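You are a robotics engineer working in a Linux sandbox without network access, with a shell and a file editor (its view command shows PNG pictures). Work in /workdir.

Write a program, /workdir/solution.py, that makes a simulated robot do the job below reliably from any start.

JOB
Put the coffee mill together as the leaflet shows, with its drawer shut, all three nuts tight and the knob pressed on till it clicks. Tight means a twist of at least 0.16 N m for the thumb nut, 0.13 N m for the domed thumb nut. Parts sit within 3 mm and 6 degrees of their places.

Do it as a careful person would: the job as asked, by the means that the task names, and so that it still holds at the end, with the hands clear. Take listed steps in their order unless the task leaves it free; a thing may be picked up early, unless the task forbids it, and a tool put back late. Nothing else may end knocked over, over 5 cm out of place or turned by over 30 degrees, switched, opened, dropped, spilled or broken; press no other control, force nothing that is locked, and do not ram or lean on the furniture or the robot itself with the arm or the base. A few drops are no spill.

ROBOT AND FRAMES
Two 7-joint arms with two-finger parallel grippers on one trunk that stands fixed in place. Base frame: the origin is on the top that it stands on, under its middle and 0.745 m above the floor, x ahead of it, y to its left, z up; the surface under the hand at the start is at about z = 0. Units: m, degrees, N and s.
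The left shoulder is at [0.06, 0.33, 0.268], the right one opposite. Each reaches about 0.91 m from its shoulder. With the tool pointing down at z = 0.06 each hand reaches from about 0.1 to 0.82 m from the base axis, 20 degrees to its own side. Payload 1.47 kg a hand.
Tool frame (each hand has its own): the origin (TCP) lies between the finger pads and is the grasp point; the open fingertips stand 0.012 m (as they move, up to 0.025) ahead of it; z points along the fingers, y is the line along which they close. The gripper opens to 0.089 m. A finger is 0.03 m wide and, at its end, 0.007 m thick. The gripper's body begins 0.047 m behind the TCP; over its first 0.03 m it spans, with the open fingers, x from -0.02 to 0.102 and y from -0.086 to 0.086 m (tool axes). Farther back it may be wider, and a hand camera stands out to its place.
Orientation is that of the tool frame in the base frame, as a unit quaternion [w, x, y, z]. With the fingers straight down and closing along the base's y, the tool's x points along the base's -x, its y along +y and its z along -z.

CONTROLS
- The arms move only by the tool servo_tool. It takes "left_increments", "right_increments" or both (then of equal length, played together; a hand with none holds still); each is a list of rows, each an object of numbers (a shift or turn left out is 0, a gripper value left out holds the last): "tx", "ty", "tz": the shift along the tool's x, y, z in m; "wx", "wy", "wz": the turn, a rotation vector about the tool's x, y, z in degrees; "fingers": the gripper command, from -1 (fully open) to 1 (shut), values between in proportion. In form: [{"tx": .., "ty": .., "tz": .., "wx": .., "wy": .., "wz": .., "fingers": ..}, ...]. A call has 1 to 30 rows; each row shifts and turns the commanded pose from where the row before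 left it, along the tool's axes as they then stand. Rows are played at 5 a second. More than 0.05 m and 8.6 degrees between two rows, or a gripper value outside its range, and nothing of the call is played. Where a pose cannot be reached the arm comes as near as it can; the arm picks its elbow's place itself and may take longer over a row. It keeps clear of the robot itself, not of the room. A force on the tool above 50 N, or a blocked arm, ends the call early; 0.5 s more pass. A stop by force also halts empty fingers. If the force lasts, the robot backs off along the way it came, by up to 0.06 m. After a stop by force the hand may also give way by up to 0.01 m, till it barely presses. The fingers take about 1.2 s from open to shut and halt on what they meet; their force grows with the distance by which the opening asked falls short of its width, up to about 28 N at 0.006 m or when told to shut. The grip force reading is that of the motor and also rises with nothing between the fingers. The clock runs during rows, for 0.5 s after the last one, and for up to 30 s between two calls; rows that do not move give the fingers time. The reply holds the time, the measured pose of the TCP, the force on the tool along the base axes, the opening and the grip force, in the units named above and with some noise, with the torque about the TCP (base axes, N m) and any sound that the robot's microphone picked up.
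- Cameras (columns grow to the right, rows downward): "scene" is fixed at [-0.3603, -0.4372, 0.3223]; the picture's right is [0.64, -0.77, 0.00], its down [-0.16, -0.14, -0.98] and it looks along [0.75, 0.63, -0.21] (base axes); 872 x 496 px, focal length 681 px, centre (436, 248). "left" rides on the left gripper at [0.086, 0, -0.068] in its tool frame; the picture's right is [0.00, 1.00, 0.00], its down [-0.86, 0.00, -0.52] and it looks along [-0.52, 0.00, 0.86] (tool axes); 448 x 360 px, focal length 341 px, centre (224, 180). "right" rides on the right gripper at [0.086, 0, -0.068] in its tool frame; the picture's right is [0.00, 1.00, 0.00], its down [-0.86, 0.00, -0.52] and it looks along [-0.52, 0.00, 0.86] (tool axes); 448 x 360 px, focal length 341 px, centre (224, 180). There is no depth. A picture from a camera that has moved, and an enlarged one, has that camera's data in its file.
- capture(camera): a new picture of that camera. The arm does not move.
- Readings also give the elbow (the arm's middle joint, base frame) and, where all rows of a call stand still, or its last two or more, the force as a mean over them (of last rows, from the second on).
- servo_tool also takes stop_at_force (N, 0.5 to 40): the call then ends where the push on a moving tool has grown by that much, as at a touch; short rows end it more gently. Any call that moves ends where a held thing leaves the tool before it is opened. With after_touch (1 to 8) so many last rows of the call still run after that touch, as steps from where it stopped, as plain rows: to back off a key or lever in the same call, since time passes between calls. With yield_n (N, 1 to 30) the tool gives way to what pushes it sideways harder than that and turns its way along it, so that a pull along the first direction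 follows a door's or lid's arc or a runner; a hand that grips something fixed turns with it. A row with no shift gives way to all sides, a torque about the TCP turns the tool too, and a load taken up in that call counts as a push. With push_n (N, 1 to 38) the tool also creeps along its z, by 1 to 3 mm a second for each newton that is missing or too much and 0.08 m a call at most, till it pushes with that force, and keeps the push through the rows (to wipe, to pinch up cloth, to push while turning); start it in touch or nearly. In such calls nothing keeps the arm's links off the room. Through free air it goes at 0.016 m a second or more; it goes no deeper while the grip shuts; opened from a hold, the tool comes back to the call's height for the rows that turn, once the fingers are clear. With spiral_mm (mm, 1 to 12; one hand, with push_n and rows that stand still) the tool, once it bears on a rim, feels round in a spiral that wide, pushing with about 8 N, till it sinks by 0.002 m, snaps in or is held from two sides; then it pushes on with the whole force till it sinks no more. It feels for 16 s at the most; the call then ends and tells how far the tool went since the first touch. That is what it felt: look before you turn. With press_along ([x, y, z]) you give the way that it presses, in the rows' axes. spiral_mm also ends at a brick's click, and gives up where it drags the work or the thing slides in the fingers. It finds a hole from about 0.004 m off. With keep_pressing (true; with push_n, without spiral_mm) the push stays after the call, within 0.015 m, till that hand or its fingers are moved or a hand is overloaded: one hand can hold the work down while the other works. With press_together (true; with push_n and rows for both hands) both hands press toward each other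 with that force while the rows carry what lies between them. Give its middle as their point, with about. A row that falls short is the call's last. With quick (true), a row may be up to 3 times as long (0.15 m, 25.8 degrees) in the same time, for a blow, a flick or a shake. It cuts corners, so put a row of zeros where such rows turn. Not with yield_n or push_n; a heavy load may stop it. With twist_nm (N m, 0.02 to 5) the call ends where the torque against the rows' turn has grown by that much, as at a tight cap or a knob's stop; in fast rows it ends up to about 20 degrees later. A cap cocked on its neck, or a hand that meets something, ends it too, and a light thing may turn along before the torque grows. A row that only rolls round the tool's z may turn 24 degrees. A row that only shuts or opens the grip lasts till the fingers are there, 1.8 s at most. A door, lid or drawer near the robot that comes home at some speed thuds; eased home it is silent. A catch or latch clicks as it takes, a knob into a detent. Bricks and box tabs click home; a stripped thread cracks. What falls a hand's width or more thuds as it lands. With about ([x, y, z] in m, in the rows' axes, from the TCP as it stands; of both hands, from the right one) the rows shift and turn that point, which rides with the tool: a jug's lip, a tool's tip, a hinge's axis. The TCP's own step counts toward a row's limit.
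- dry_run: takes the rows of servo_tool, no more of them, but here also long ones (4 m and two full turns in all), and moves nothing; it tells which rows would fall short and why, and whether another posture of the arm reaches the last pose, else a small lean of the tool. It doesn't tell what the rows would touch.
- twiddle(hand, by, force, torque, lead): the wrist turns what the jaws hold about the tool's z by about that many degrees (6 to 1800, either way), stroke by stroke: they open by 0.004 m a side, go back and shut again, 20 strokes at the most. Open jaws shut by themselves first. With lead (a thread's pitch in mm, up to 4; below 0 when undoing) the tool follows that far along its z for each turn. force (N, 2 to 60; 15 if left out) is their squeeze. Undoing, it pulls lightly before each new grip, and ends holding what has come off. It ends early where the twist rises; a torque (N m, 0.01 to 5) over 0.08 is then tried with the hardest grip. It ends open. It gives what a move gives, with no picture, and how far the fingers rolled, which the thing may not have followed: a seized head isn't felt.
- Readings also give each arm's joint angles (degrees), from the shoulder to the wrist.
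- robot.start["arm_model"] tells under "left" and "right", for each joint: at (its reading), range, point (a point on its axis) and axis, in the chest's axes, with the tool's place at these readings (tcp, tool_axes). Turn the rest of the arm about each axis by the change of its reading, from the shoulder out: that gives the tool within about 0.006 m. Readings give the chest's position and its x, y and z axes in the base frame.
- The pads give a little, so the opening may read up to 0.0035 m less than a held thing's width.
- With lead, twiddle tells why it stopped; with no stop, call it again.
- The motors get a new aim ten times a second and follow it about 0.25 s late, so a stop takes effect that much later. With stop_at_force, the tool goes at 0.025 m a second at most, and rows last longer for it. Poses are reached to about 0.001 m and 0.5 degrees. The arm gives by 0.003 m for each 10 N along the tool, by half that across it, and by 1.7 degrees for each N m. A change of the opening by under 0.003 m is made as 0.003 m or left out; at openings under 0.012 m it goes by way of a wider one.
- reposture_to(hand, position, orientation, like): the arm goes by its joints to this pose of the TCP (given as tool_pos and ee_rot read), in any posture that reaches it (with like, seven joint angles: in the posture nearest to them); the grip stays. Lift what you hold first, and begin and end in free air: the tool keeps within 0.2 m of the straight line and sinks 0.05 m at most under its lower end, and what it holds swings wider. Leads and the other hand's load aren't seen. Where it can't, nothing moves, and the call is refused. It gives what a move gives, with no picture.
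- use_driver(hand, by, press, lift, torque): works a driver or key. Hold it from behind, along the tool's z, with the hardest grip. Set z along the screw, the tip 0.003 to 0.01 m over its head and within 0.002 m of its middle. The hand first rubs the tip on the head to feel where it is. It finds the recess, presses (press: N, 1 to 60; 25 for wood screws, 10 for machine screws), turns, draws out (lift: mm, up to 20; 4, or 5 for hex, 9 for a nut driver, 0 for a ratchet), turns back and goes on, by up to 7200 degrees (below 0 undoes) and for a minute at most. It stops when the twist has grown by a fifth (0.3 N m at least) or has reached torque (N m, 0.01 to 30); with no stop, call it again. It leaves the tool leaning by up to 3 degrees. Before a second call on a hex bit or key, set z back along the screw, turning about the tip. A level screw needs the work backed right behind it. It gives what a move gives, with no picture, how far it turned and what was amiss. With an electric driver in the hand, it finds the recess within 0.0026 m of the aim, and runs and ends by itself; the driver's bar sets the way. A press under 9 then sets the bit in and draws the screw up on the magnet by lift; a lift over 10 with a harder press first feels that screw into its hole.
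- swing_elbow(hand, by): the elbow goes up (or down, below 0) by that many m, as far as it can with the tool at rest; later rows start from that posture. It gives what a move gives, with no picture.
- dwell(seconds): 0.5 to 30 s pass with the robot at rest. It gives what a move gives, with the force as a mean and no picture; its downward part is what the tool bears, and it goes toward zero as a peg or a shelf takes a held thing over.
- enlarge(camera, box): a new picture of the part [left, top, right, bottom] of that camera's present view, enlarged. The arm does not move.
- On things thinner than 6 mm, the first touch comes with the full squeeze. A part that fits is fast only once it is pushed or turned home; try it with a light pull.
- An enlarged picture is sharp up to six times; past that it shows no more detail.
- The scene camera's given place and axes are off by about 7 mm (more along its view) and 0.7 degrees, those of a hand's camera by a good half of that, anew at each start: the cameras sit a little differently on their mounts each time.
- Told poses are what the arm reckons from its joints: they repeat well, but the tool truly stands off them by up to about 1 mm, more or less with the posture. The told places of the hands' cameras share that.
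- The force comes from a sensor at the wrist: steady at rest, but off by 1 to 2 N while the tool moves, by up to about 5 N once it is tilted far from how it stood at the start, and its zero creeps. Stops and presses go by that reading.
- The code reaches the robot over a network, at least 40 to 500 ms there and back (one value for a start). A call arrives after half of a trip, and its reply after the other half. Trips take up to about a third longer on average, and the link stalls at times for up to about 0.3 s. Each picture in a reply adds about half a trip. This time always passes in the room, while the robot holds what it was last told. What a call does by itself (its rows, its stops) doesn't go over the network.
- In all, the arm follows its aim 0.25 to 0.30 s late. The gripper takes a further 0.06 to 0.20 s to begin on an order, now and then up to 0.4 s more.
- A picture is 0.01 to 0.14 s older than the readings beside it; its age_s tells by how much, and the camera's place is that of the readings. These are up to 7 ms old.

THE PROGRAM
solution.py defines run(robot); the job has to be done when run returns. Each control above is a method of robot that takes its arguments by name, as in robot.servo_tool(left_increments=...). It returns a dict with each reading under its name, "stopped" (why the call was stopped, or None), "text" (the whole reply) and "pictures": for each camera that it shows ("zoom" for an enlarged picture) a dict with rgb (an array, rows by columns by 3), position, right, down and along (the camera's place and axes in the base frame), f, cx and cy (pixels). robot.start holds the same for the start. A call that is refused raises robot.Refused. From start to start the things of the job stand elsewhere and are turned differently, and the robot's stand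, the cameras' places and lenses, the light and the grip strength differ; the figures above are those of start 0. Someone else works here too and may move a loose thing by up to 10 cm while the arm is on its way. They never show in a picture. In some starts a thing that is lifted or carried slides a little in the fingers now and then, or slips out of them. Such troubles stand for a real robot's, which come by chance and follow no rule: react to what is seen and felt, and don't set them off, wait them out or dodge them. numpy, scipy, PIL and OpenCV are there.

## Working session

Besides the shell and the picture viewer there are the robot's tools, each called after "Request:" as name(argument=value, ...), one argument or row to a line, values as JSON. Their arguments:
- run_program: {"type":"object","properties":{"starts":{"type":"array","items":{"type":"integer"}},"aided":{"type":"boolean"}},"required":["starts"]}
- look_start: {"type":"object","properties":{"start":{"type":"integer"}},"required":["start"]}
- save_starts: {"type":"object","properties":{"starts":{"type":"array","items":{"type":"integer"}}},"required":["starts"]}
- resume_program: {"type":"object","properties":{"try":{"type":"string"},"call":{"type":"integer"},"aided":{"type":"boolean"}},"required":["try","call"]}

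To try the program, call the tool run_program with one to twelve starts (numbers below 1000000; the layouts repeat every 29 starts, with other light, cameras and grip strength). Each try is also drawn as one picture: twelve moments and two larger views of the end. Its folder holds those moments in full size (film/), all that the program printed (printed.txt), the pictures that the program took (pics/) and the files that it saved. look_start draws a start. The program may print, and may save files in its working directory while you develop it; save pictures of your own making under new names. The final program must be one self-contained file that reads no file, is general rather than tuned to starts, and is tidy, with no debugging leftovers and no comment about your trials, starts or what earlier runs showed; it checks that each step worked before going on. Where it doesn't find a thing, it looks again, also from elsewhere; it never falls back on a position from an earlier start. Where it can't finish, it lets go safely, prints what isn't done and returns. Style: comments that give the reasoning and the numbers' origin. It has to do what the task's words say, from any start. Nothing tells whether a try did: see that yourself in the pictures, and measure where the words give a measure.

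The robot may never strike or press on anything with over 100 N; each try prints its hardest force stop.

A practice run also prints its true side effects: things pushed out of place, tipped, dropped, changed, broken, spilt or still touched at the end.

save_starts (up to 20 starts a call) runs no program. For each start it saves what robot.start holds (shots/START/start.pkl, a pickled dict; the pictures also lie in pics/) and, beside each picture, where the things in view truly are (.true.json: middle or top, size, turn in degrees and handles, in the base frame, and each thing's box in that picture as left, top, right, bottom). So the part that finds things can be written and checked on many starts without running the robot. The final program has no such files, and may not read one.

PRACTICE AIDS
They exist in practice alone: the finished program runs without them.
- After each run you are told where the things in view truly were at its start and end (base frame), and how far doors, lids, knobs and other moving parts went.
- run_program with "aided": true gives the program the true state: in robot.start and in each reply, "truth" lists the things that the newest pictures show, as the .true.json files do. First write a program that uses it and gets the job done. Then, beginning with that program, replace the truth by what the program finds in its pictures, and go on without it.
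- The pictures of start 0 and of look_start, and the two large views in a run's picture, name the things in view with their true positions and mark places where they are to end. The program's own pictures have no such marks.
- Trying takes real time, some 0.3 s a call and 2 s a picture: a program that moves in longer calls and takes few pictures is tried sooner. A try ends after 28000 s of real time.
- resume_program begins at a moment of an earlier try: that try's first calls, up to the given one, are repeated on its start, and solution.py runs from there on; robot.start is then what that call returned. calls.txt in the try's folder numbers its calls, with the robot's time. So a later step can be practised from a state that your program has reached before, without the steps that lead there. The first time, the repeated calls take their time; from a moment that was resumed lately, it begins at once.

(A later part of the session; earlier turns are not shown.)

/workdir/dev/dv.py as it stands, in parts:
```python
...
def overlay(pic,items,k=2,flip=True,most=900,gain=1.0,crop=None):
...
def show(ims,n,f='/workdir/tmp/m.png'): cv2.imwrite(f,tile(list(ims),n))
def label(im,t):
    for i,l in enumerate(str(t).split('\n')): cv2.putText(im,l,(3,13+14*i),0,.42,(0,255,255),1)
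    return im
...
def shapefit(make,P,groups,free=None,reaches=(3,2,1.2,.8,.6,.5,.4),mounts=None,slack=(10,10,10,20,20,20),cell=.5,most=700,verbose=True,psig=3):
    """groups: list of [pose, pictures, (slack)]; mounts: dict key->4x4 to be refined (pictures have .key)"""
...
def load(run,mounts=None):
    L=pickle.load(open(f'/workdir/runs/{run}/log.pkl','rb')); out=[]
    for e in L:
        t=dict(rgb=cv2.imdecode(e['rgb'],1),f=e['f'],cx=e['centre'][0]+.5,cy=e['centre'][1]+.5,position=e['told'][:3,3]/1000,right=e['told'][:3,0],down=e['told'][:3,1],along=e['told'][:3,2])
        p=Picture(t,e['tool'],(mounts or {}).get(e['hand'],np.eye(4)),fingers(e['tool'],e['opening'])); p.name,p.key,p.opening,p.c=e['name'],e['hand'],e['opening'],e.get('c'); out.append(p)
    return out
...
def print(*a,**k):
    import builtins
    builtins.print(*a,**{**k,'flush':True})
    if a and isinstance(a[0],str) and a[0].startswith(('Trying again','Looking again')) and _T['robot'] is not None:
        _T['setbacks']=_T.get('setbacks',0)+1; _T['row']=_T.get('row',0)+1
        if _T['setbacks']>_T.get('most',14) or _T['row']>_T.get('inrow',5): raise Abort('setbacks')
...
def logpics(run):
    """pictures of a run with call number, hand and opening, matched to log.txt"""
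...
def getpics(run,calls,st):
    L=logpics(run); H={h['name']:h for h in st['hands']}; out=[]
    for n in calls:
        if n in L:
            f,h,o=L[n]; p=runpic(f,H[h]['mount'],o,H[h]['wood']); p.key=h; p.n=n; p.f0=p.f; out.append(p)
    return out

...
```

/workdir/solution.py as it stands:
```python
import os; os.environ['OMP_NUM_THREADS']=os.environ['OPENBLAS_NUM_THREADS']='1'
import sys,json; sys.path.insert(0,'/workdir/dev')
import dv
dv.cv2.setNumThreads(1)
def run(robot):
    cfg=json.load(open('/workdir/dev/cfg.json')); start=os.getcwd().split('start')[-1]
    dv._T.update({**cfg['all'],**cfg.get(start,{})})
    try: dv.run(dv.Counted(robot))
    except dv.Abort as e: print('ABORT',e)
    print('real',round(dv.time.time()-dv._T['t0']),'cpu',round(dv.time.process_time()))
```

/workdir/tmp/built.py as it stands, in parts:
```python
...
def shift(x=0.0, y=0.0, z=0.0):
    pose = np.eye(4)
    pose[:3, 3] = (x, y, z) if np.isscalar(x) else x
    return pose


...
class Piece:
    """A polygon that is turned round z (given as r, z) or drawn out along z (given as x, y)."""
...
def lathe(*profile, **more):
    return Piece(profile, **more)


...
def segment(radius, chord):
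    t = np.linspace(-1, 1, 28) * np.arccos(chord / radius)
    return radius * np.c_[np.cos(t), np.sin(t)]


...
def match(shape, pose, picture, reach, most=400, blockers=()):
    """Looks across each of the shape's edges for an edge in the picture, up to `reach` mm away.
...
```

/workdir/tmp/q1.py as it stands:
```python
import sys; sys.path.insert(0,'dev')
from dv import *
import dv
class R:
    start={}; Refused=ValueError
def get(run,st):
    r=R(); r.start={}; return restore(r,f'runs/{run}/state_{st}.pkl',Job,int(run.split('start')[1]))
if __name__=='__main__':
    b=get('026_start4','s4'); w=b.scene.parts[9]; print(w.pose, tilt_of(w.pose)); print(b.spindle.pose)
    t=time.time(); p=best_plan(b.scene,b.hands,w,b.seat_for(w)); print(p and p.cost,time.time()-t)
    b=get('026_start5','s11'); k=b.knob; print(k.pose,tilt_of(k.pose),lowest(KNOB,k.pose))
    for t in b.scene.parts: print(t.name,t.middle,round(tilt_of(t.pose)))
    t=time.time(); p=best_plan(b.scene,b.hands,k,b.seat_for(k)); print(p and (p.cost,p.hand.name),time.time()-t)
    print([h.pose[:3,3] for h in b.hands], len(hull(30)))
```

```bash
cd /workdir; cat dev/mock.py; cat dev/build.py; cat tmp/lg.py tmp/ed1.py
```

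```text
"""kinematic mock: runs the job on a found state without the simulator. usage: mock.py RUN [state]"""
import os; os.environ['OMP_NUM_THREADS']=os.environ['OPENBLAS_NUM_THREADS']='1'
import sys; sys.path.insert(0,'/workdir/dev')
import dv
from dv import *
class Refused(Exception): pass
class Mock:
    Refused=Refused
    def __init__(s): s.start={}; s.n=0; s.worst={}
    def attach(s,b):
        s.b=b; s.q={h.name:h.read('joint angles') for h in b.hands}; s.T={h.name:h.reckoned for h in b.hands}; s.w={h.name:h.opening for h in b.hands}; s.H={h.name:h for h in b.hands}; s.stop=0
        for h in b.hands: h.error=np.zeros(3),np.zeros(3)
    def reply(s,stopped=None,text=''):
        r={'stopped':stopped,'text':text}; s.n+=1
        for k,T in s.T.items(): r.update({k+'_tool_pos':T[:3,3]/1000,k+'_ee_rot':np.roll(Rotation.from_matrix(T[:3,:3]).as_quat(),1),k+'_joint angles':s.q[k],k+'_gripper_width':s.w[k]/1000,k+'_wrist_force':np.zeros(3)})
        return r
    def watch(s,k,q):
        h=s.H[k]; bones=h.joints.bones(q)[:-4]; sc=s.b.scene
        g=gap(bones,[x for x in sc.solids(h.part) if x[0] not in(FOOT,ARM_BASE)],90)
        o=s.b.other(h); d=KDTree(o.joints.bones(s.q[o.name])).query(h.joints.bones(q))[0].min()
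        for key,v in(('room',g),('arms',d)):
            if v<s.worst.get(key,(1e9,))[0]: s.worst[key]=(round(v),k,s.step)+((q.round().tolist(),[f.name for f in __import__('traceback').extract_stack()[-9:-3]]) if v<65 else ())
    def play(s,k,rows,dry=False):
        T,q=s.T[k],s.q[k]
        for i,r in enumerate(rows):
            N=T@shift(*[1000*r.get(a,0) for a in('tx','ty','tz')])@turn([r.get(a,0) for a in('wx','wy','wz')])
            for P in (between(T,N,30)[1:] if apart(T,N)>(1e-6,1e-6) else []):
                q2=s.H[k].joints.solve(P,q)
                if q2 is None:
                    if not dry: print('   SHORT',k,P[:3,3],q,[f.name for f in __import__('traceback').extract_stack()[-8:-4]]); s.T[k],s.q[k]=T,q
                    return False
                q=q2
            T=N
            if not dry:
                if 'fingers' in r: s.w[k]=max(FULL_OPEN*(1-r['fingers'])/2,s.stop if r['fingers']>.9 else 0)
                if i%3==0: s.watch(k,q)
        if not dry: s.T[k],s.q[k]=T,q
        return True
    def servo_tool(s,push_n=None,**kw):
        k='left' if 'left_increments' in kw else 'right'
        return s.reply(None if s.play(k,kw[k+'_increments']) else 'short','heard: snap' if push_n else '')
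    def dry_run(s,**kw):
        k='left' if 'left_increments' in kw else 'right'
        return {'text':'ok' if s.play(k,kw[k+'_increments'],True) else 'fall short'}
    def reposture_to(s,hand,position,orientation,like):
        a,c=s.q[hand],np.array(like)
        for t in np.linspace(0,1,8): s.watch(hand,a+t*(c-a))
        s.q[hand]=c; s.T[hand]=s.H[hand].joints.forward(c); return s.reply()
    def twiddle(s,hand,by,lead,torque):
        s.play(hand,[{'tz':by/360000*lead}]); return s.reply('torque asked' if torque>SNUG and s.b.nut_low(s.T[hand]) else None)
class Pic:
    def __init__(s,T): s.eye=(T@CAMERA)[:3,3]
Hand.look=lambda h,*a:Pic(h.pose)
dv.fit=lambda shape,pose,*a,**k:pose
dv.agreement=lambda *a,**k:.8
dv.levelled=lambda shape,pose,*a:pose
Bench.see_in_hand=lambda b,h,near,**k:(.8,near)
_pick=Bench.pick
def pick(b,part,plan):
    R.stop=plan.width
    try: _pick(b,part,plan)
    finally: R.stop=0
Bench.pick=pick
def lower(b,h,seat,i):
    for st in(*seat.way,np.eye(4)): h.move(seat.pose(i,st)@inv(h.hold))
Bench.lower=lower; Job.slide_in=lower
def look_again(b,t):
    b.look_closer(t.middle,t.shape.radius+22); ti=tilt_of(t.pose); a=t.pose[:3,2]
    t.pose=spun(t.pose,t.middle,swing(a,Z if ti<45 else -Z if ti>120 else a*[1,1,0]))
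    for _ in range(5): t.pose=shift(z=-2)@t.pose; T=b.scene.rested(t.shape,t.pose); t.pose,stop=T,T is not t.pose; 
    P=apply(t.pose,t.shape.points); on=any(bd.shape is BOARD and bd.shape.exact(apply(inv(bd.pose),[[*t.middle[:2],5]]))[0]<0 for bd in b.scene.boards)
    t.pose=shift(z=on*BOARD_TOP-P[:,2].min())@t.pose
Bench.look_again=look_again
def look_for(b,t,p): t.pose=KEEP[t]
Bench.look_for=look_for
_lose=Thing.lose; KEEP={}
def lose(t): KEEP[t]=t.pose; _lose(t)
Thing.lose=lose
def square(b):
    b.look_closer(apply(b.spindle.pose,SQUARE.middle),14); b.sq=getattr(b,'sq',0)+1; return 30 if b.sq==1 else 0
Job.measure_square=square
def crank(b):
    b.look_closer(b.crank_at(0)[:3,3],92,blockers=[])
    if getattr(b,'pointing',0): b.crank.pose=b.crank_at(CRANK_HEADING+(8 if b.pointing==1 else 0)); b.pointing+=1
    if b.knob.due is not None: b.knob.pose=b.crank.pose@shift(CRANK_ARM,0,11)
    return heading(b.in_mill(b.crank)[:,0])
Job.measure_crank=crank
_pc=Job.point_crank
def pc(b): b.pointing=1; _pc(b); b.pointing=0
Job.point_crank=pc
Job.nut_low=lambda b,T:any(n.due is not None and norm((n.pose-T)[:2,3])<5 and T[2,3]<(b.scene.case.pose@n.due)[2,3]+n.sites[0].pose[2,3]-n.sites[0].band/2+tip_ahead(n.sites[0].width)+1.5 for n in(*b.nuts,b.dome))
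out=[]
def trace(*a,show=None):
    if a[0] in('plan','setting down','making room','nudge','to seat','holding'): out.append(' '.join(str(round(x,1) if isinstance(x,float) else np.round(x) if isinstance(x,np.ndarray) else x) for x in (a[:8] if a[0]=='plan' and a[1]=='drawer' else a[:6] if a[0]=='plan' else a)))
def checkpoint(b,part):
    R.step=part.name
    if part.done:
        t=time.process_time(); line=' | '.join(out); out.clear()
        if len(sys.argv)>3 or 'down' in line or 'room' in line or 'nudge' in line or 'Trying' in line or t-R.t>18 or part.name=='drawer' or any(float(x)>6 for x in re.findall(r'(?:left|right|holding) (\d+\.\d)',line)): print('  ',f'[{t-R.t:.0f}s]',line)
        R.t=t
import re,builtins
def pr(*a,**k):
    out.append(' '.join(map(str,a))); R.bad=getattr(R,'bad',0)+1
    if R.bad>3: print('   STUCK',R.step,' | '.join(out)[:900]); os._exit(0)
dv.trace,dv.checkpoint,dv.print=trace,checkpoint,pr
import functools,faulthandler; faulthandler.dump_traceback_later(int(os.environ.get('FH',280)),exit=True)
run=sys.argv[1]; R=Mock(); print=functools.partial(builtins.print,flush=True)
b=restore(R,f'/workdir/runs/{run}/state_{sys.argv[2] if len(sys.argv)>2 else "found"}.pkl',Job,int(run.split('start')[1])); R.attach(b); R.t=time.process_time(); R.step='start'
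for p in b.scene.parts:
    if p.due is None:
        if p.shape is KNOB and abs(tilt_of(p.pose)-90)<25: p.pose=spun(p.pose,p.middle,swing(p.pose[:3,2],p.pose[:3,2]*[1,1,0]))
        p.pose=b.scene.rested(p.shape,p.pose)
if os.environ.get('FUZZ'):
    from q2 import upto
    rng=np.random.default_rng(int(os.environ['FUZZ'])); runs=[d.split('/')[3] for d in sorted(glob.glob('/workdir/runs/02[5-8]_start*/state_found.pkl'))]
    for trial in range(int(os.environ.get('N',12))):
        k=int(rng.choice(eval(os.environ.get('K','[1,2,5,5,9,11,11,12,12]')))); run=rng.choice(runs); b0=upto(run,k); R=Mock(); R.start=b0.hands[0].robot.start; b=b0
        for h in b.hands: h.robot=R
        R.attach(b); R.step='start'; p=b.scene.parts[k]; sc=b.scene
        ti=rng.choice({SPINDLE:[90],KNOB:[90],RING:[0,90,180],WHEEL:[0,90],NUT:[0,90,180],DOME:[0,90,180]}.get(p.shape,[0])); home=p.middle
        while True:
            T=turn(Z,rng.uniform(0,360))@turn(Y,ti); xy=home[:2]+rng.uniform(-90,90,2); T=shift(*(xy-apply(T,p.shape.middle)[:2]),-lowest(p.shape,T))@T
            P=apply(T,p.shape.skin); ins=np.mean([max(bd.shape.exact(apply(inv(bd.pose),P*[1,1,0]+[0,0,5])).__lt__(0).mean() for bd in sc.boards if bd.shape is BOARD)])
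            T=shift(z=10*(ins>.9))@T
            if sc.is_bare(np.r_[xy,0]) and gap(apply(T,p.shape.skin)+Z,sc.solids(p))>.5 and min(norm(xy-h.shoulder[:2]) for h in b.hands)>170 and xy[0]>150: break
        p.pose=T; t0=time.process_time(); out.clear(); ok=False; m=p.middle
        for n in range(6):
            try:
                if p.pose is None: p.pose=KEEP[p]
                b.bring(p)
            except Setback as e: out.append('!!'+str(e))
            if p.due is not None: ok=True; break
        print('ok ' if ok else 'BAD',run,p.name,ti,m.round(),f'n={n+1} {time.process_time()-t0:.0f}s',R.worst.get('room',[0])[0],' | '.join(o.replace(p.name+' ','') for o in out if 'inf' not in o)[:260] if n or not ok else '')
    os._exit(0)
print(run); b.assemble(); b.stand_clear()
if out: print('   LEFT',' | '.join(out)[:1500])
print('   ->',[p.name for p in b.scene.parts if not p.done] or 'done','calls',R.n,'cpu',round(time.process_time()),R.worst,flush=True)
"""concatenates src into one file, without dev hooks"""
import glob,ast,sys,re
out=[]
for f in sorted(glob.glob('/workdir/src/*.py')):
    s=open(f).read(); lines=s.split('\n'); drop=set()
    for node in ast.walk(ast.parse(s)):
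        if isinstance(node,ast.Expr) and isinstance(node.value,ast.Call) and getattr(node.value.func,'id','') in('trace','checkpoint'):
            drop|=set(range(node.lineno-1,node.end_lineno))
    out.append('\n'.join(l for i,l in enumerate(lines) if i not in drop).strip('\n'))
s='\n\n\n'.join(out)+'\n'; ast.parse(s)
open(sys.argv[1] if len(sys.argv)>1 else '/workdir/solution.py','w').write(s); print(len(s.split('\n')),'lines')
import sys,re
run,hand,a,b=sys.argv[1],sys.argv[2],int(sys.argv[3]),int(sys.argv[4])
for l in open(f'/workdir/runs/{run}/log.txt'):
    m=re.match(r'#(\d+) (\w+) (\{.*?\}) (.*?)( \||$)',l)
    if m and a<=int(m.group(1))<=b:
        g=lambda k:(re.search(hand+'_'+k+r': (\[.*?\]|[-0-9.]+)',l) or [0,''])[1]
        pos=g('tool_pos'); pos=[round(1000*x,1) for x in eval(pos)] if pos else ''
        t=re.search(r'\| t: ([0-9.]+)',l)
        print(m.group(1),t and t.group(1),m.group(2)[:6],m.group(3).replace('_increments','').replace("'",'')[:60],'|',m.group(4)[8:40],'|',pos,g('mean force') or g('wrist_force'),g('wrist_torque'),g('gripper_width'),(re.search(r'heard:[^|]*',l) or [''])[0])
import re
def sub(f,a,b,n=1):
    s=open(f).read(); assert s.count(a)>=1,(f,a); open(f,'w').write(s.replace(a,b,n))
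def between(f,a,b,new):
    s=open(f).read(); i=s.index(a); j=s.index(b,i) if b else len(s); open(f,'w').write(s[:i]+new+s[j:])
```

```bash
cd /workdir; cat tmp/q7.py | head -40; grep -n "" runs/030_start32/printed.txt | sed -n '/half lid/,$p' | cut -c1-260 | head -90
```

```text
import sys; sys.path.insert(0,'tmp')
from q1 import *
ims=[]
for run,calls in (('030_start32',range(774,783)),('030_start29',[1054,1154,1097]),('030_start32',range(340,349))):
    L=logpics(run)
    for n in calls:
        if n in L:
            im=cv2.imread(L[n][0]); im=np.clip(255*(im/255.)**.55,0,255).astype(np.uint8)[::-1,::-1]
            ims.append(label(cv2.resize(im,None,fx=1.3,fy=1.3,interpolation=cv2.INTER_CUBIC),n))
show(ims,3)
14:#109 candidate half lid [448. -72.] (0, 0) 0.84 
15:#116 candidate half lid [ 500. -240.] (0, 0) 0.86 
16:#124 candidate burr ring [260. 268.] (0, 0) 0.82 
17:#132 candidate knob [ 280. -180.] (0, 180) 0.84 
18:#140 candidate notched wheel [308. -44.] (0, 180) 0.87 
19:#145 candidate domed nut [ 336. -104.] (0, 180) 0.86 
20:#150 candidate thumb nut [244. -40.] (0, 180) 0.87 
21:#155 candidate thumb nut [ 224. -104.] (0, 180) 0.88 
22:drawer ([214.0, 397.0, 30.0], 1); spindle ([491.0, 205.0, 56.0], 0); burr ring ([262.0, 268.0, 24.0], 0); hopper ([424.0, 365.0, 31.0], 0); bridge bar ([380.0, -131.0, 22.0], 2); thumb nut ([244.0, -40.0, 17.0], 0); thumb nut ([224.0, -103.0, 17.0], 0); hal
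23:=== saved found at call 156  t=227.3 cpu=39
24:real 264 MB 403
25:#156 to seat drawer 1.5 tilt 30 
26:#156 plan drawer left 1.5 tilt 29 grip [33.3  0.  32.3] 14 
27:#167 before pick 0.64 [-0.  -1.4 -1.5] 0.0 [v1]
28:#175 gripped False 55.9 56 [-0.1 -0.6  0.4] 
29:#176 in hand 0.62 [-0.1 -0.   0.6] [-0.   0.6 -0. ] [v2]
30:#182 in hand 0.67 [0.1 0.  0. ] [ 0.1  0.3 -0.1] [v3]
31:#189 case 0.79 [ 0.3 -0.   0.3] 0.17 [v4]
32:#189 base case 0.0 [0. 0. 0.] 0.0 [v5]
33:#190 in hand 0.68 [0.1 0.  0. ] [ 0.1  0.3 -0.1] [v6]
34:#195 plinth [-0.3 -0.3 -2. ] [-0.8 -0.5  0.3] 
35:#200 slid [-0.  -0.1 -0.7] [-0.7 -0.6  0.2] 
36:#209 pushed left [-0.4  0.5 -1. ] [-1.1 -0.4  0.1] 
37:#222 case 0.76 [-0.2 -0.6 -0.3] -0.15 [v7]
38:#222 inspect drawer 0.77 [-0.4 -1.4  0. ] 0.4 [('case', [340, 90, 71], -90.0), ('drawer', [318, 89, 32], -90.0)] [v8]
39:=== saved s0 at call 223  t=326.1 cpu=41
40:real 392 MB 403
41:#223 to seat spindle 0.0 tilt 0 
42:#223 plan spindle left 0.0 tilt 0 grip [-0.   0.  81.8] 14 
43:#233 before pick 0.74 [-0.2  0.1  0.4] 0.0 [v9]
44:#241 gripped False 10.0 9.8 [-0.3 -0.6  0.1] 
45:#242 in hand 0.7 [0.1 0.  0.3] [-0.2  0.3  0.1] [v10]
46:#248 in hand 0.69 [-0.4  0.   0.2] [-0.  -0.4  0. ] [v11]
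47:#258 case 0.82 [-0.1  0.4  0. ] -0.01 [v12]
48:#258 base case 0.81 [-0.1 -0.1  0.1] 0.0 [v13]
49:#259 in hand 0.71 [-0.4  0.   0.2] [-0.  -0.4 -0. ] [v14]
50:#263 in hand 0.7 [-0.2  0.   0.1] [ 0.  -0.4 -0. ] [v15]
51:#268 fed True [0.2 0.  0.3] 
52:#274 case 0.82 [-0.2 -0.1 -0.1] -0.05 [v16]
53:#274 inspect spindle 0.67 [-0.2 -0.5  1.3] 0.0 [('case', [340, 90, 71], -90.0), ('spindle', [348, 90, 109], 149.0)] [v17]
54:=== saved s1 at call 275  t=387.8 cpu=43
55:real 468 MB 403
56:#275 to seat burr ring 3.5 tilt 30 
57:#275 plan burr ring left 3.5 tilt 30 grip [-1.2  0.  44. ] 14 
58:#288 before pick 0.93 [-0.  -0.5  0.2] 0.0 [v18]
59:#296 gripped False 45.5 46 [-0.2 -0.7  0.7] 
60:#297 in hand 0.86 [-0.1 -0.1 -0.1] [ 0.2 -0.1 -0.2] [v19]
61:#303 in hand 0.93 [-0.1  0.1 -0. ] [-0.  -0.2  0.1] [v20]
62:#313 case 0.89 [0.2 0.1 0.3] -0.01 [v21]
63:#313 base case 0.91 [-0.   0.1  0. ] 0.0 [v22]
64:#314 in hand 0.93 [-0.1  0.1  0. ] [-0.  -0.1  0.1] [v23]
65:#320 in hand 0.91 [ 0.1  0.  -0.1] [ 0.  0. -0.] [v24]
66:#322 fed True [ 0.3  0.  -0.7] 
67:#334 case 0.82 [-0.2 -0.2 -0.1] 0.05 [v25]
68:#334 inspect burr ring 0.89 [ 0.3 -0.  -0.3] 0.0 [('case', [340, 90, 71], -90.0), ('ring', [348, 90, 80], 15.0)] [v26]
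69:=== saved s2 at call 335  t=472.2 cpu=56
70:real 593 MB 403
71:#335 to seat hopper 1.1 tilt 0 
72:#335 plan hopper left 1.1 tilt 0 grip [ 0.  43.4 57.6] 14 
73:#348 before pick 0.85 [-0.3 -0.5  0.5] 0.0 [v27]
74:#356 gripped False 5.6 5.2 [ 0.2 -0.1 -0.1] 
75:#357 in hand 0.81 [ 0.4 -0.6 -0.1] [-0.  -0.3 -0. ] [v28]
76:#363 in hand 0.75 [0.  0.  0.6] [0.3 0.1 0. ] [v29]
77:#373 case 0.8 [0.4 0.3 0.1] -0.07 [v30]
78:#373 base case 0.79 [0.  0.  0.2] -0.0 [v31]
79:#374 in hand 0.75 [-0.1  0.   0.7] [0.3 0.1 0. ] [v32]
80:#380 in hand 0.75 [0.  0.  0.7] [0.3 0.1 0. ] [v33]
81:#385 fed True [-0.  -0.2  0. ] 
82:#397 case 0.79 [ 0.2 -0.  -0.2] 0.07 [v34]
83:#397 inspect hopper 0.91 [ 1.   0.6 -0.2] 0.0 [('case', [340, 90, 71], -90.0), ('hopper', [349, 91, 101], -25.0), ('board', [350, 310, 13], -90.0)] [v35]
84:=== saved s3 at call 398  t=549.6 cpu=60
85:real 703 MB 403
86:#398 to seat bridge bar 0.2 tilt 0 
87:#398 plan bridge bar right 0.2 tilt 2 grip [ 0.   0.  22.3] 14 
88:#412 before pick 0.88 [-0.2  0.1 -0.2] 2.3 [v36]
89:#417 gripped False 21.8 22 [-0.4 -0.1 -0.5] 
90:#418 in hand 0.83 [ 0.1  0.  -0.1] [-0.4 -0.1 -0.1] [v37]
91:#424 in hand 0.86 [-0.   0.   0.4] [ 0.  -0.4 -0.1] [v38]
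92:#434 case 0.82 [-0.4 -0.6 -0.1] -0.07 [v39]
93:#434 base case 0.79 [ 0.  -0.1  0.1] -0.0 [v40]
94:#435 in hand 0.87 [-0.   0.   0.4] [ 0.  -0.5 -0.1] [v41]
95:#441 in hand 0.86 [-0.1  0.   0.6] [ 0.  -0.6 -0.1] [v42]
96:#446 fed True [-0.2  0.   0.1] 
97:#460 case 0.84 [-0.2 -0.1  0. ] 0.04 [v43]
98:#460 inspect bridge bar 0.8 [-0.1  0.2 -0.4] 1.8 [('case', [340, 90, 71], -90.0), ('bar', [348, 91, 126], -90.0)] [v44]
99:=== saved s4 at call 461  t=622.7 cpu=62
100:real 823 MB 403
101:#461 to seat thumb nut 0.9 tilt 0 
102:#461 plan thumb nut right 0.9 tilt 0 grip [-0.   0.  28.9] 14 
103:#474 before pick 0.89 [ 0.2 -0.2  0.9] 0.0 [v45]
```

```bash
cd /workdir; cat tmp/q1.py; cat > tmp/q8.py <<'E'
import sys; sys.path.insert(0,'tmp')
from q1 import *
ims=[]
for run,calls in (('030_start32',range(774,783)),('030_start29',[1054,1154,1097])):
    L=logpics(run)
    for n in calls:
        if n in L:
            im=cv2.imread(L[n][0]); im=np.clip(255*(im/255.)**.6,0,255).astype(np.uint8)[::-1,::-1]
            ims.append(label(im.copy(),n))
show(ims,3)
E
python3 tmp/q8.py; grep -n "" runs/030_start32/printed.txt | sed -n '/to seat half lid/,$p' | cut -c1-200 | head -50
```

```text
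import sys; sys.path.insert(0,'dev')
from dv import *
import dv
class R:
    start={}; Refused=ValueError
def get(run,st):
    r=R(); r.start={}; return restore(r,f'runs/{run}/state_{st}.pkl',Job,int(run.split('start')[1]))
if __name__=='__main__':
    b=get('026_start4','s4'); w=b.scene.parts[9]; print(w.pose, tilt_of(w.pose)); print(b.spindle.pose)
    t=time.time(); p=best_plan(b.scene,b.hands,w,b.seat_for(w)); print(p and p.cost,time.time()-t)
    b=get('026_start5','s11'); k=b.knob; print(k.pose,tilt_of(k.pose),lowest(KNOB,k.pose))
    for t in b.scene.parts: print(t.name,t.middle,round(tilt_of(t.pose)))
    t=time.time(); p=best_plan(b.scene,b.hands,k,b.seat_for(k)); print(p and (p.cost,p.hand.name),time.time()-t)
    print([h.pose[:3,3] for h in b.hands], len(hull(30)))
152:#707 to seat half lid 0.7 tilt 0 
153:#707 plan half lid right 0.7 tilt 0 grip [33.  -0.  38.9] 14 
154:#720 before pick 0.82 [ 0.  -0.   0.8] 0.0 [v75]
155:#728 gripped False 14.1 13.8 [-0.2 -0.4 -0.3] 
156:#729 in hand 0.76 [ 0.1  0.1 -0.1] [-0.   0.3 -0.2] [v76]
157:#733 in hand 0.78 [ 0.2 -0.  -0.1] [ 0.1 -0.1  0.1] [v77]
158:#745 case 0.72 [ 0.1 -0.5 -0.1] 0.1 [v78]
159:#745 base hopper 0.9 [0.  0.2 0.3] -0.0 [v79]
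160:#745 base bridge bar 0.82 [-0.9  0.2  0.4] -0.38 [v80]
161:#746 in hand 0.8 [ 0.2 -0.  -0.1] [ 0.1 -0.1  0.1] [v81]
162:#752 in hand 0.77 [ 0.5 -0.  -0.5] [-0.   0.6  0.4] [v82]
163:#757 fed True [-0.3  0.5 -0.2] 
164:#769 case 0.75 [0.  0.  0.1] -0.01 [v83]
165:#769 inspect half lid 0.81 [-0.2  0.9 -0.1] 0.2 [('case', [340, 90, 71], -90.0), ('lid', [377, 92, 129], -90.0), ('lid', [498, -235, 20], -27.0)] [v84]
166:=== saved s7 at call 770  t=1349.8 cpu=82
167:real 2240 MB 431
168:#770 to seat half lid 1.0 tilt 0 
169:#770 plan half lid right 1.0 tilt 15 grip [33.  -0.  38.9] 14 
170:#782 before pick 0.82 [0.6 0.  0.9] 14.6 [v85]
171:#790 gripped False 14.1 13.8 [-0.1 -0.2 -0.3] 
172:#791 in hand 0.78 [-0.2  0.3  1. ] [ 0.4 -0.5  0.4] [v86]
173:#797 in hand 0.81 [ 0.1 -0.  -0. ] [-0.1  0.1  0.1] [v87]
174:#809 case 0.77 [-0.  -0.1 -0.3] -0.01 [v88]
175:#809 base hopper 0.9 [-0.2  0.  -0.2] -0.0 [v89]
176:#809 base bridge bar 0.73 [ 0.7  0.3 -0.1] 0.58 [v90]
177:#810 in hand 0.81 [ 0.2  0.  -0.1] [-0.1  0.1  0.1] [v91]
178:#816 in hand 0.8 [ 0.4 -0.  -0.5] [-0.  -0.7  0.2] [v92]
179:#821 fed True [-0.5  0.1  8.2] 
180:#823 in hand 0.84 [ 0.2  0.  -0.4] [-0.1 -3.4 -0. ] [v93]
181:#828 felt round [0.  1.2 0. ] 0.0 [-0.2  2.2  7.7] [-0.8 -0.9  0.4] 
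182:#831 felt round [-0.  -1.2  0. ] 0.0 [-0.5 -0.2  7.7] [-0.8 -0.6 -0.3] 
183:#837 felt round [1.2 0.  0. ] 0.0 [1.5 0.8 9. ] [-0.8 -0.3 -0.2] 
184:#843 felt round [-1.2  0.   0. ] 0.0 [0.1 0.6 7.7] [ 0.9 -0.4 -0.8] 
185:#849 felt round [0. 0. 0.] 1.37 [0.4 0.2 8.4] [-1.1 -0.8 -0.7] 
186:#855 felt round [0. 0. 0.] -1.37 [ 0.4 -0.   8.8] [-1.1 -0.4  0.1] 
187:#857 in hand 0.81 [ 0.8 -0.  -0.8] [-0.1 -0.6  0.4] [v94]
188:#862 felt round [1.6 1.6 0. ] 0.0 [1.9 2.2 8.8] [-1.2 -1.   0. ] 
189:#868 felt round [-1.6 -1.6  0. ] 0.0 [-1.5 -1.3  7.9] [-0.8 -0.5  0. ] 
190:#874 felt round [-1.6  1.6  0. ] 0.0 [-0.   2.1  7.4] [ 0.5 -0.6 -0.6] 
191:#880 felt round [ 1.6 -1.6  0. ] 0.0 [ 1.1 -0.7  8.3] [-0.6 -0.6  0.3] 
192:#886 felt round [0.  2.2 0. ] 0.0 [0.3 2.4 7.3] [ 0.2 -0.3 -0.5] 
193:#892 felt round [-0.  -2.2  0. ] 0.0 [ 0.2 -2.4  7.7] [ 0.  -0.3 -0.9] 
194:#894 in hand 0.76 [ 0.6 -0.  -0.5] [0.  1.8 0.1] [v95]
195:#899 felt round [2.2 0.  0. ] 0.0 [ 2.4 -0.4  9.7] [-1.8 -0.2 -0.1] 
196:#905 felt round [-2.2  0.   0. ] 0.0 [-1.8  0.1  8. ] [-0.1  0.2 -0.1] 
197:#911 felt round [0. 0. 0.] 2.51 [-0.3  0.3  7. ] [-1.3 -0.3 -0.9] 
198:#917 felt round [0. 0. 0.] -2.51 [-0.2  0.4  7.6] [-1.  -0.3 -0.7] 
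199:Trying again, as the half lid doesn't go on.
200:#918 to seat half lid 2.2 tilt 0 
201:#921 in hand 0.77 [ 0.6  0.  -0. ] [ 0.1 -1.4 -0.7] [v96]
```

View /workdir/tmp/m.png

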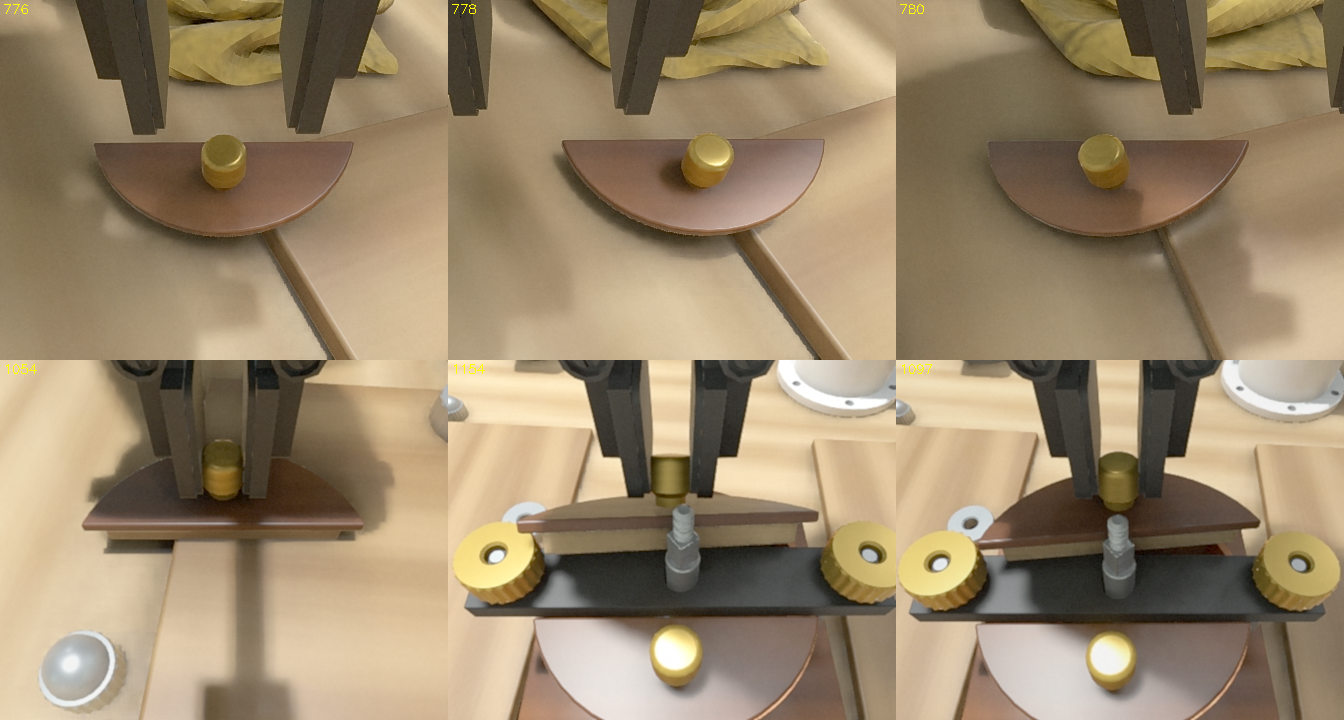

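```bash
cd /workdir; cat > tmp/q9.py <<'E'
import sys; sys.path.insert(0,'tmp')
from q1 import *
st=pickle.load(open('runs/030_start29/state_found.pkl','rb'))
L=logpics('030_start29')
print([n for n in L if 1030<n<1100])
import re
for l in open('runs/030_start29/printed.txt'):
    if re.match(r'#(10\d\d|11[0-6]\d) ',l): print(l[:170].rstrip())
E
python3 tmp/q9.py; ls runs/030_start29/*.pkl
```

```text
[1039, 1041, 1043, 1054, 1060, 1061, 1062, 1063, 1065, 1066, 1068, 1069, 1074, 1075, 1081, 1082, 1084, 1085, 1096, 1097]
#1009 case 0.8 [0.1 0.4 0.2] -0.16 [v106]
#1009 base hopper 0.81 [-0.1 -0.3  0.4] 0.0 [v107]
#1009 base bridge bar 0.79 [ 0.8 -0.3  0.4] 0.24 [v108]
#1010 in hand 0.76 [-0.5  0.   0.1] [ 0.   3.1 -0. ] [v109]
#1014 in hand 0.75 [-0.1  0.  -0.4] [ 0.   3.5 -0.1] [v110]
#1019 fed False [ 0.8  0.  -2. ]
#1031 case 0.77 [-0.2  0.1  0.1] -0.05 [v111]
#1031 inspect half lid 0.81 [-0.5 -1.5  0.1] 0.2 [('case', [367, 184, 71], -86.0), ('lid', [405, 185, 129], -86.0), ('lid', [181, 13, 24], 5.0)] [v112]
#1032 to seat half lid 0.7 tilt 0
#1032 plan half lid left 0.7 tilt 0 grip [33.   0.  38.9] 14
#1045 before pick 0.76 [-1.1  0.5  1. ] 0.0 [v113]
#1053 gripped False 13.9 13.8 [ 0.4  0.7 -1.7]
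#1054 in hand 0.75 [-0.2 -0.2  0.8] [-0.3 -0.8 -0.1] [v114]
#1060 in hand 0.44 [ 0.2 -0.   0.2] [-0.  -2.5  0.1] [v115]
#1061 in hand 0.46 [-1.3 -0.   5. ] [ 0.1 -0.6 -0.3] [v116]
#1073 case 0.86 [ 0.2 -0.5 -0.3] 0.12 [v117]
#1073 base hopper 0.82 [ 0.1  0.3 -0.3] 0.0 [v118]
#1073 base bridge bar 0.77 [-0.8  0.3 -0.5] -0.12 [v119]
#1074 in hand 0.43 [ 0.1 -0.   0.2] [-0.  -3.8  0.1] [v120]
#1075 in hand 0.46 [-1.3 -0.   5.1] [ 0.1 -0.6 -0.3] [v121]
#1081 in hand 0.34 [ 0.1 -0.  -0. ] [-0. -2.  0.] [v122]
#1082 in hand 0.53 [ 4.4  0.  -0.8] [ 0.1  1.7 -0.3] [v123]
#1084 in hand 0.38 [ 0.1 -0.   0.3] [-0.  -0.9  0.2] [v124]
#1085 in hand 0.4 [-1.1 -0.   5. ] [-0.  -5.6  0. ] [v125]
#1094 fed True [-0.4  0.5 17.4]
#1096 in hand 0.33 [0.4 0.  0.6] [ 0.  -0.1 -0.1] [v126]
#1097 in hand 0.41 [2.7 0.  3.4] [ 0.1 10.4 -0.3] [v127]
#1102 felt round [0.  1.2 0. ] 0.0 [-0.5  0.6 16.7] [ 0.5  0.5 -1.5]
#1105 felt round [-0.  -1.2  0. ] 0.0 [-1.1  0.6 15.7] [-1.8  2.3 -1.2]
#1109 felt round [1.2 0.  0. ] 0.0 [ 0.2  1.1 16.6] [-0.2  0.9 -2.1]
#1115 felt round [-1.2  0.   0. ] 0.0 [-0.9  0.6 14.2] [ 0.6  0.3 -2.4]
#1121 felt round [0. 0. 0.] 1.37 [ 0.5  0.1 13.5] [ 0.1  0.3 -1.6]
#1127 felt round [0. 0. 0.] -1.37 [ 0.1 -0.4 14.3] [ 0.3  0.6 -1.7]
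#1129 in hand 0.27 [-0.4 -0.  -0.2] [ 0.  -0.1 -0.1] [v128]
#1130 in hand 0.27 [-0.4  0.  -0.1] [ 0.  -0.1 -0.2] [v129]
#1132 felt round [1.6 1.6 0. ] 0.0 [ 0.2  1.5 16.2] [-2.2 -1.  -1.7]
#1138 felt round [-1.6 -1.6  0. ] 0.0 [-1.4 -1.7 13.5] [ 0.8  0.1 -2. ]
#1141 felt round [-1.6  1.6  0. ] 0.0 [-1.7  1.  11.2] [ 0.4  0.5 -1.9]
#1144 felt round [ 1.6 -1.6  0. ] 0.0 [-0.7 -1.5 11.2] [-4.1  0.2  0.3]
#1147 felt round [0.  2.2 0. ] 0.0 [-0.1  1.7 13.4] [-1.9 -1.6 -1.5]
#1151 felt round [-0.  -2.2  0. ] 0.0 [-0.7 -2.6 13. ] [ 0.6  0.  -1.8]
#1153 in hand 0.27 [-0.2  0.  -0.3] [ 0.  -0.  -0.3] [v130]
#1154 in hand 0.37 [ 6.3 -0.   1.5] [-0.  -4.3  0.2] [v131]
#1156 felt round [2.2 0.  0. ] 0.0 [-0.3 -1.  12. ] [ 0.3  0.1 -1.2]
#1162 felt round [-2.2  0.   0. ] 0.0 [-2.  -0.1 10.2] [ 0.6  0.2 -2.1]
#1166 felt round [0. 0. 0.] 2.51 [-0.6 -0.6 12.2] [-2.6 -1.  -1.1]
runs/030_start29/state_found.pkl
runs/030_start29/state_s0.pkl
runs/030_start29/state_s1.pkl
runs/030_start29/state_s2.pkl
runs/030_start29/state_s3.pkl
runs/030_start29/state_s4.pkl
runs/030_start29/state_s5.pkl
runs/030_start29/state_s6.pkl
runs/030_start29/state_s7.pkl
```

```bash
cd /workdir; cat > tmp/q9.py <<'E'
import sys; sys.path.insert(0,'tmp')
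from q1 import *
st=pickle.load(open('runs/030_start29/state_s7.pkl','rb'))
P=getpics('030_start29',[1039,1041,1043],st)
lid=[p for p,d in st['parts']][8]
def make(P): return [Piece(segment(P['R'],P['c']),(P['h'],10.5)),Piece(segment(P['r'],P['c2']),(0,P['h'])),
   lathe((0, 10.5), (4.9, 10.5), (4.9, 14.8), (5.9, 14.8), (6.9, 15.8), (6.9, 25), (6.3, 26.4), (4.9, 27), (0, 27), at=shift(P['k']))]
ims=[]
for r0 in (41,42.5):
    g=[[fit(LID,lid,P),P]]
    P0=dict(R=46.7,c=12,h=7.2,r=r0,c2=12.4,k=27)
    Q,S=shapefit(make,P0,g,reaches=(1.2,.8,.6,.5,.4))
    ims+=[overlay(p,[(S,g[0][0])],1.5,gain=1.3) for p in P]
show(ims,3)
E
python3 tmp/q9.py
```

```text
{'R': 46.35, 'c': 11.44, 'h': 7.43, 'r': 40.71, 'c2': 12.34, 'k': 26.26}
median resid 0.102 clear 0.95
 pose [183.61 -14.95  11.33] [-0.85  0.76 95.23]
{'R': 46.36, 'c': 11.45, 'h': 7.44, 'r': 41.73, 'c2': 12.35, 'k': 26.27}
median resid 0.101 clear 0.94
 pose [183.6  -14.96  11.31] [-0.85  0.73 95.22]
```

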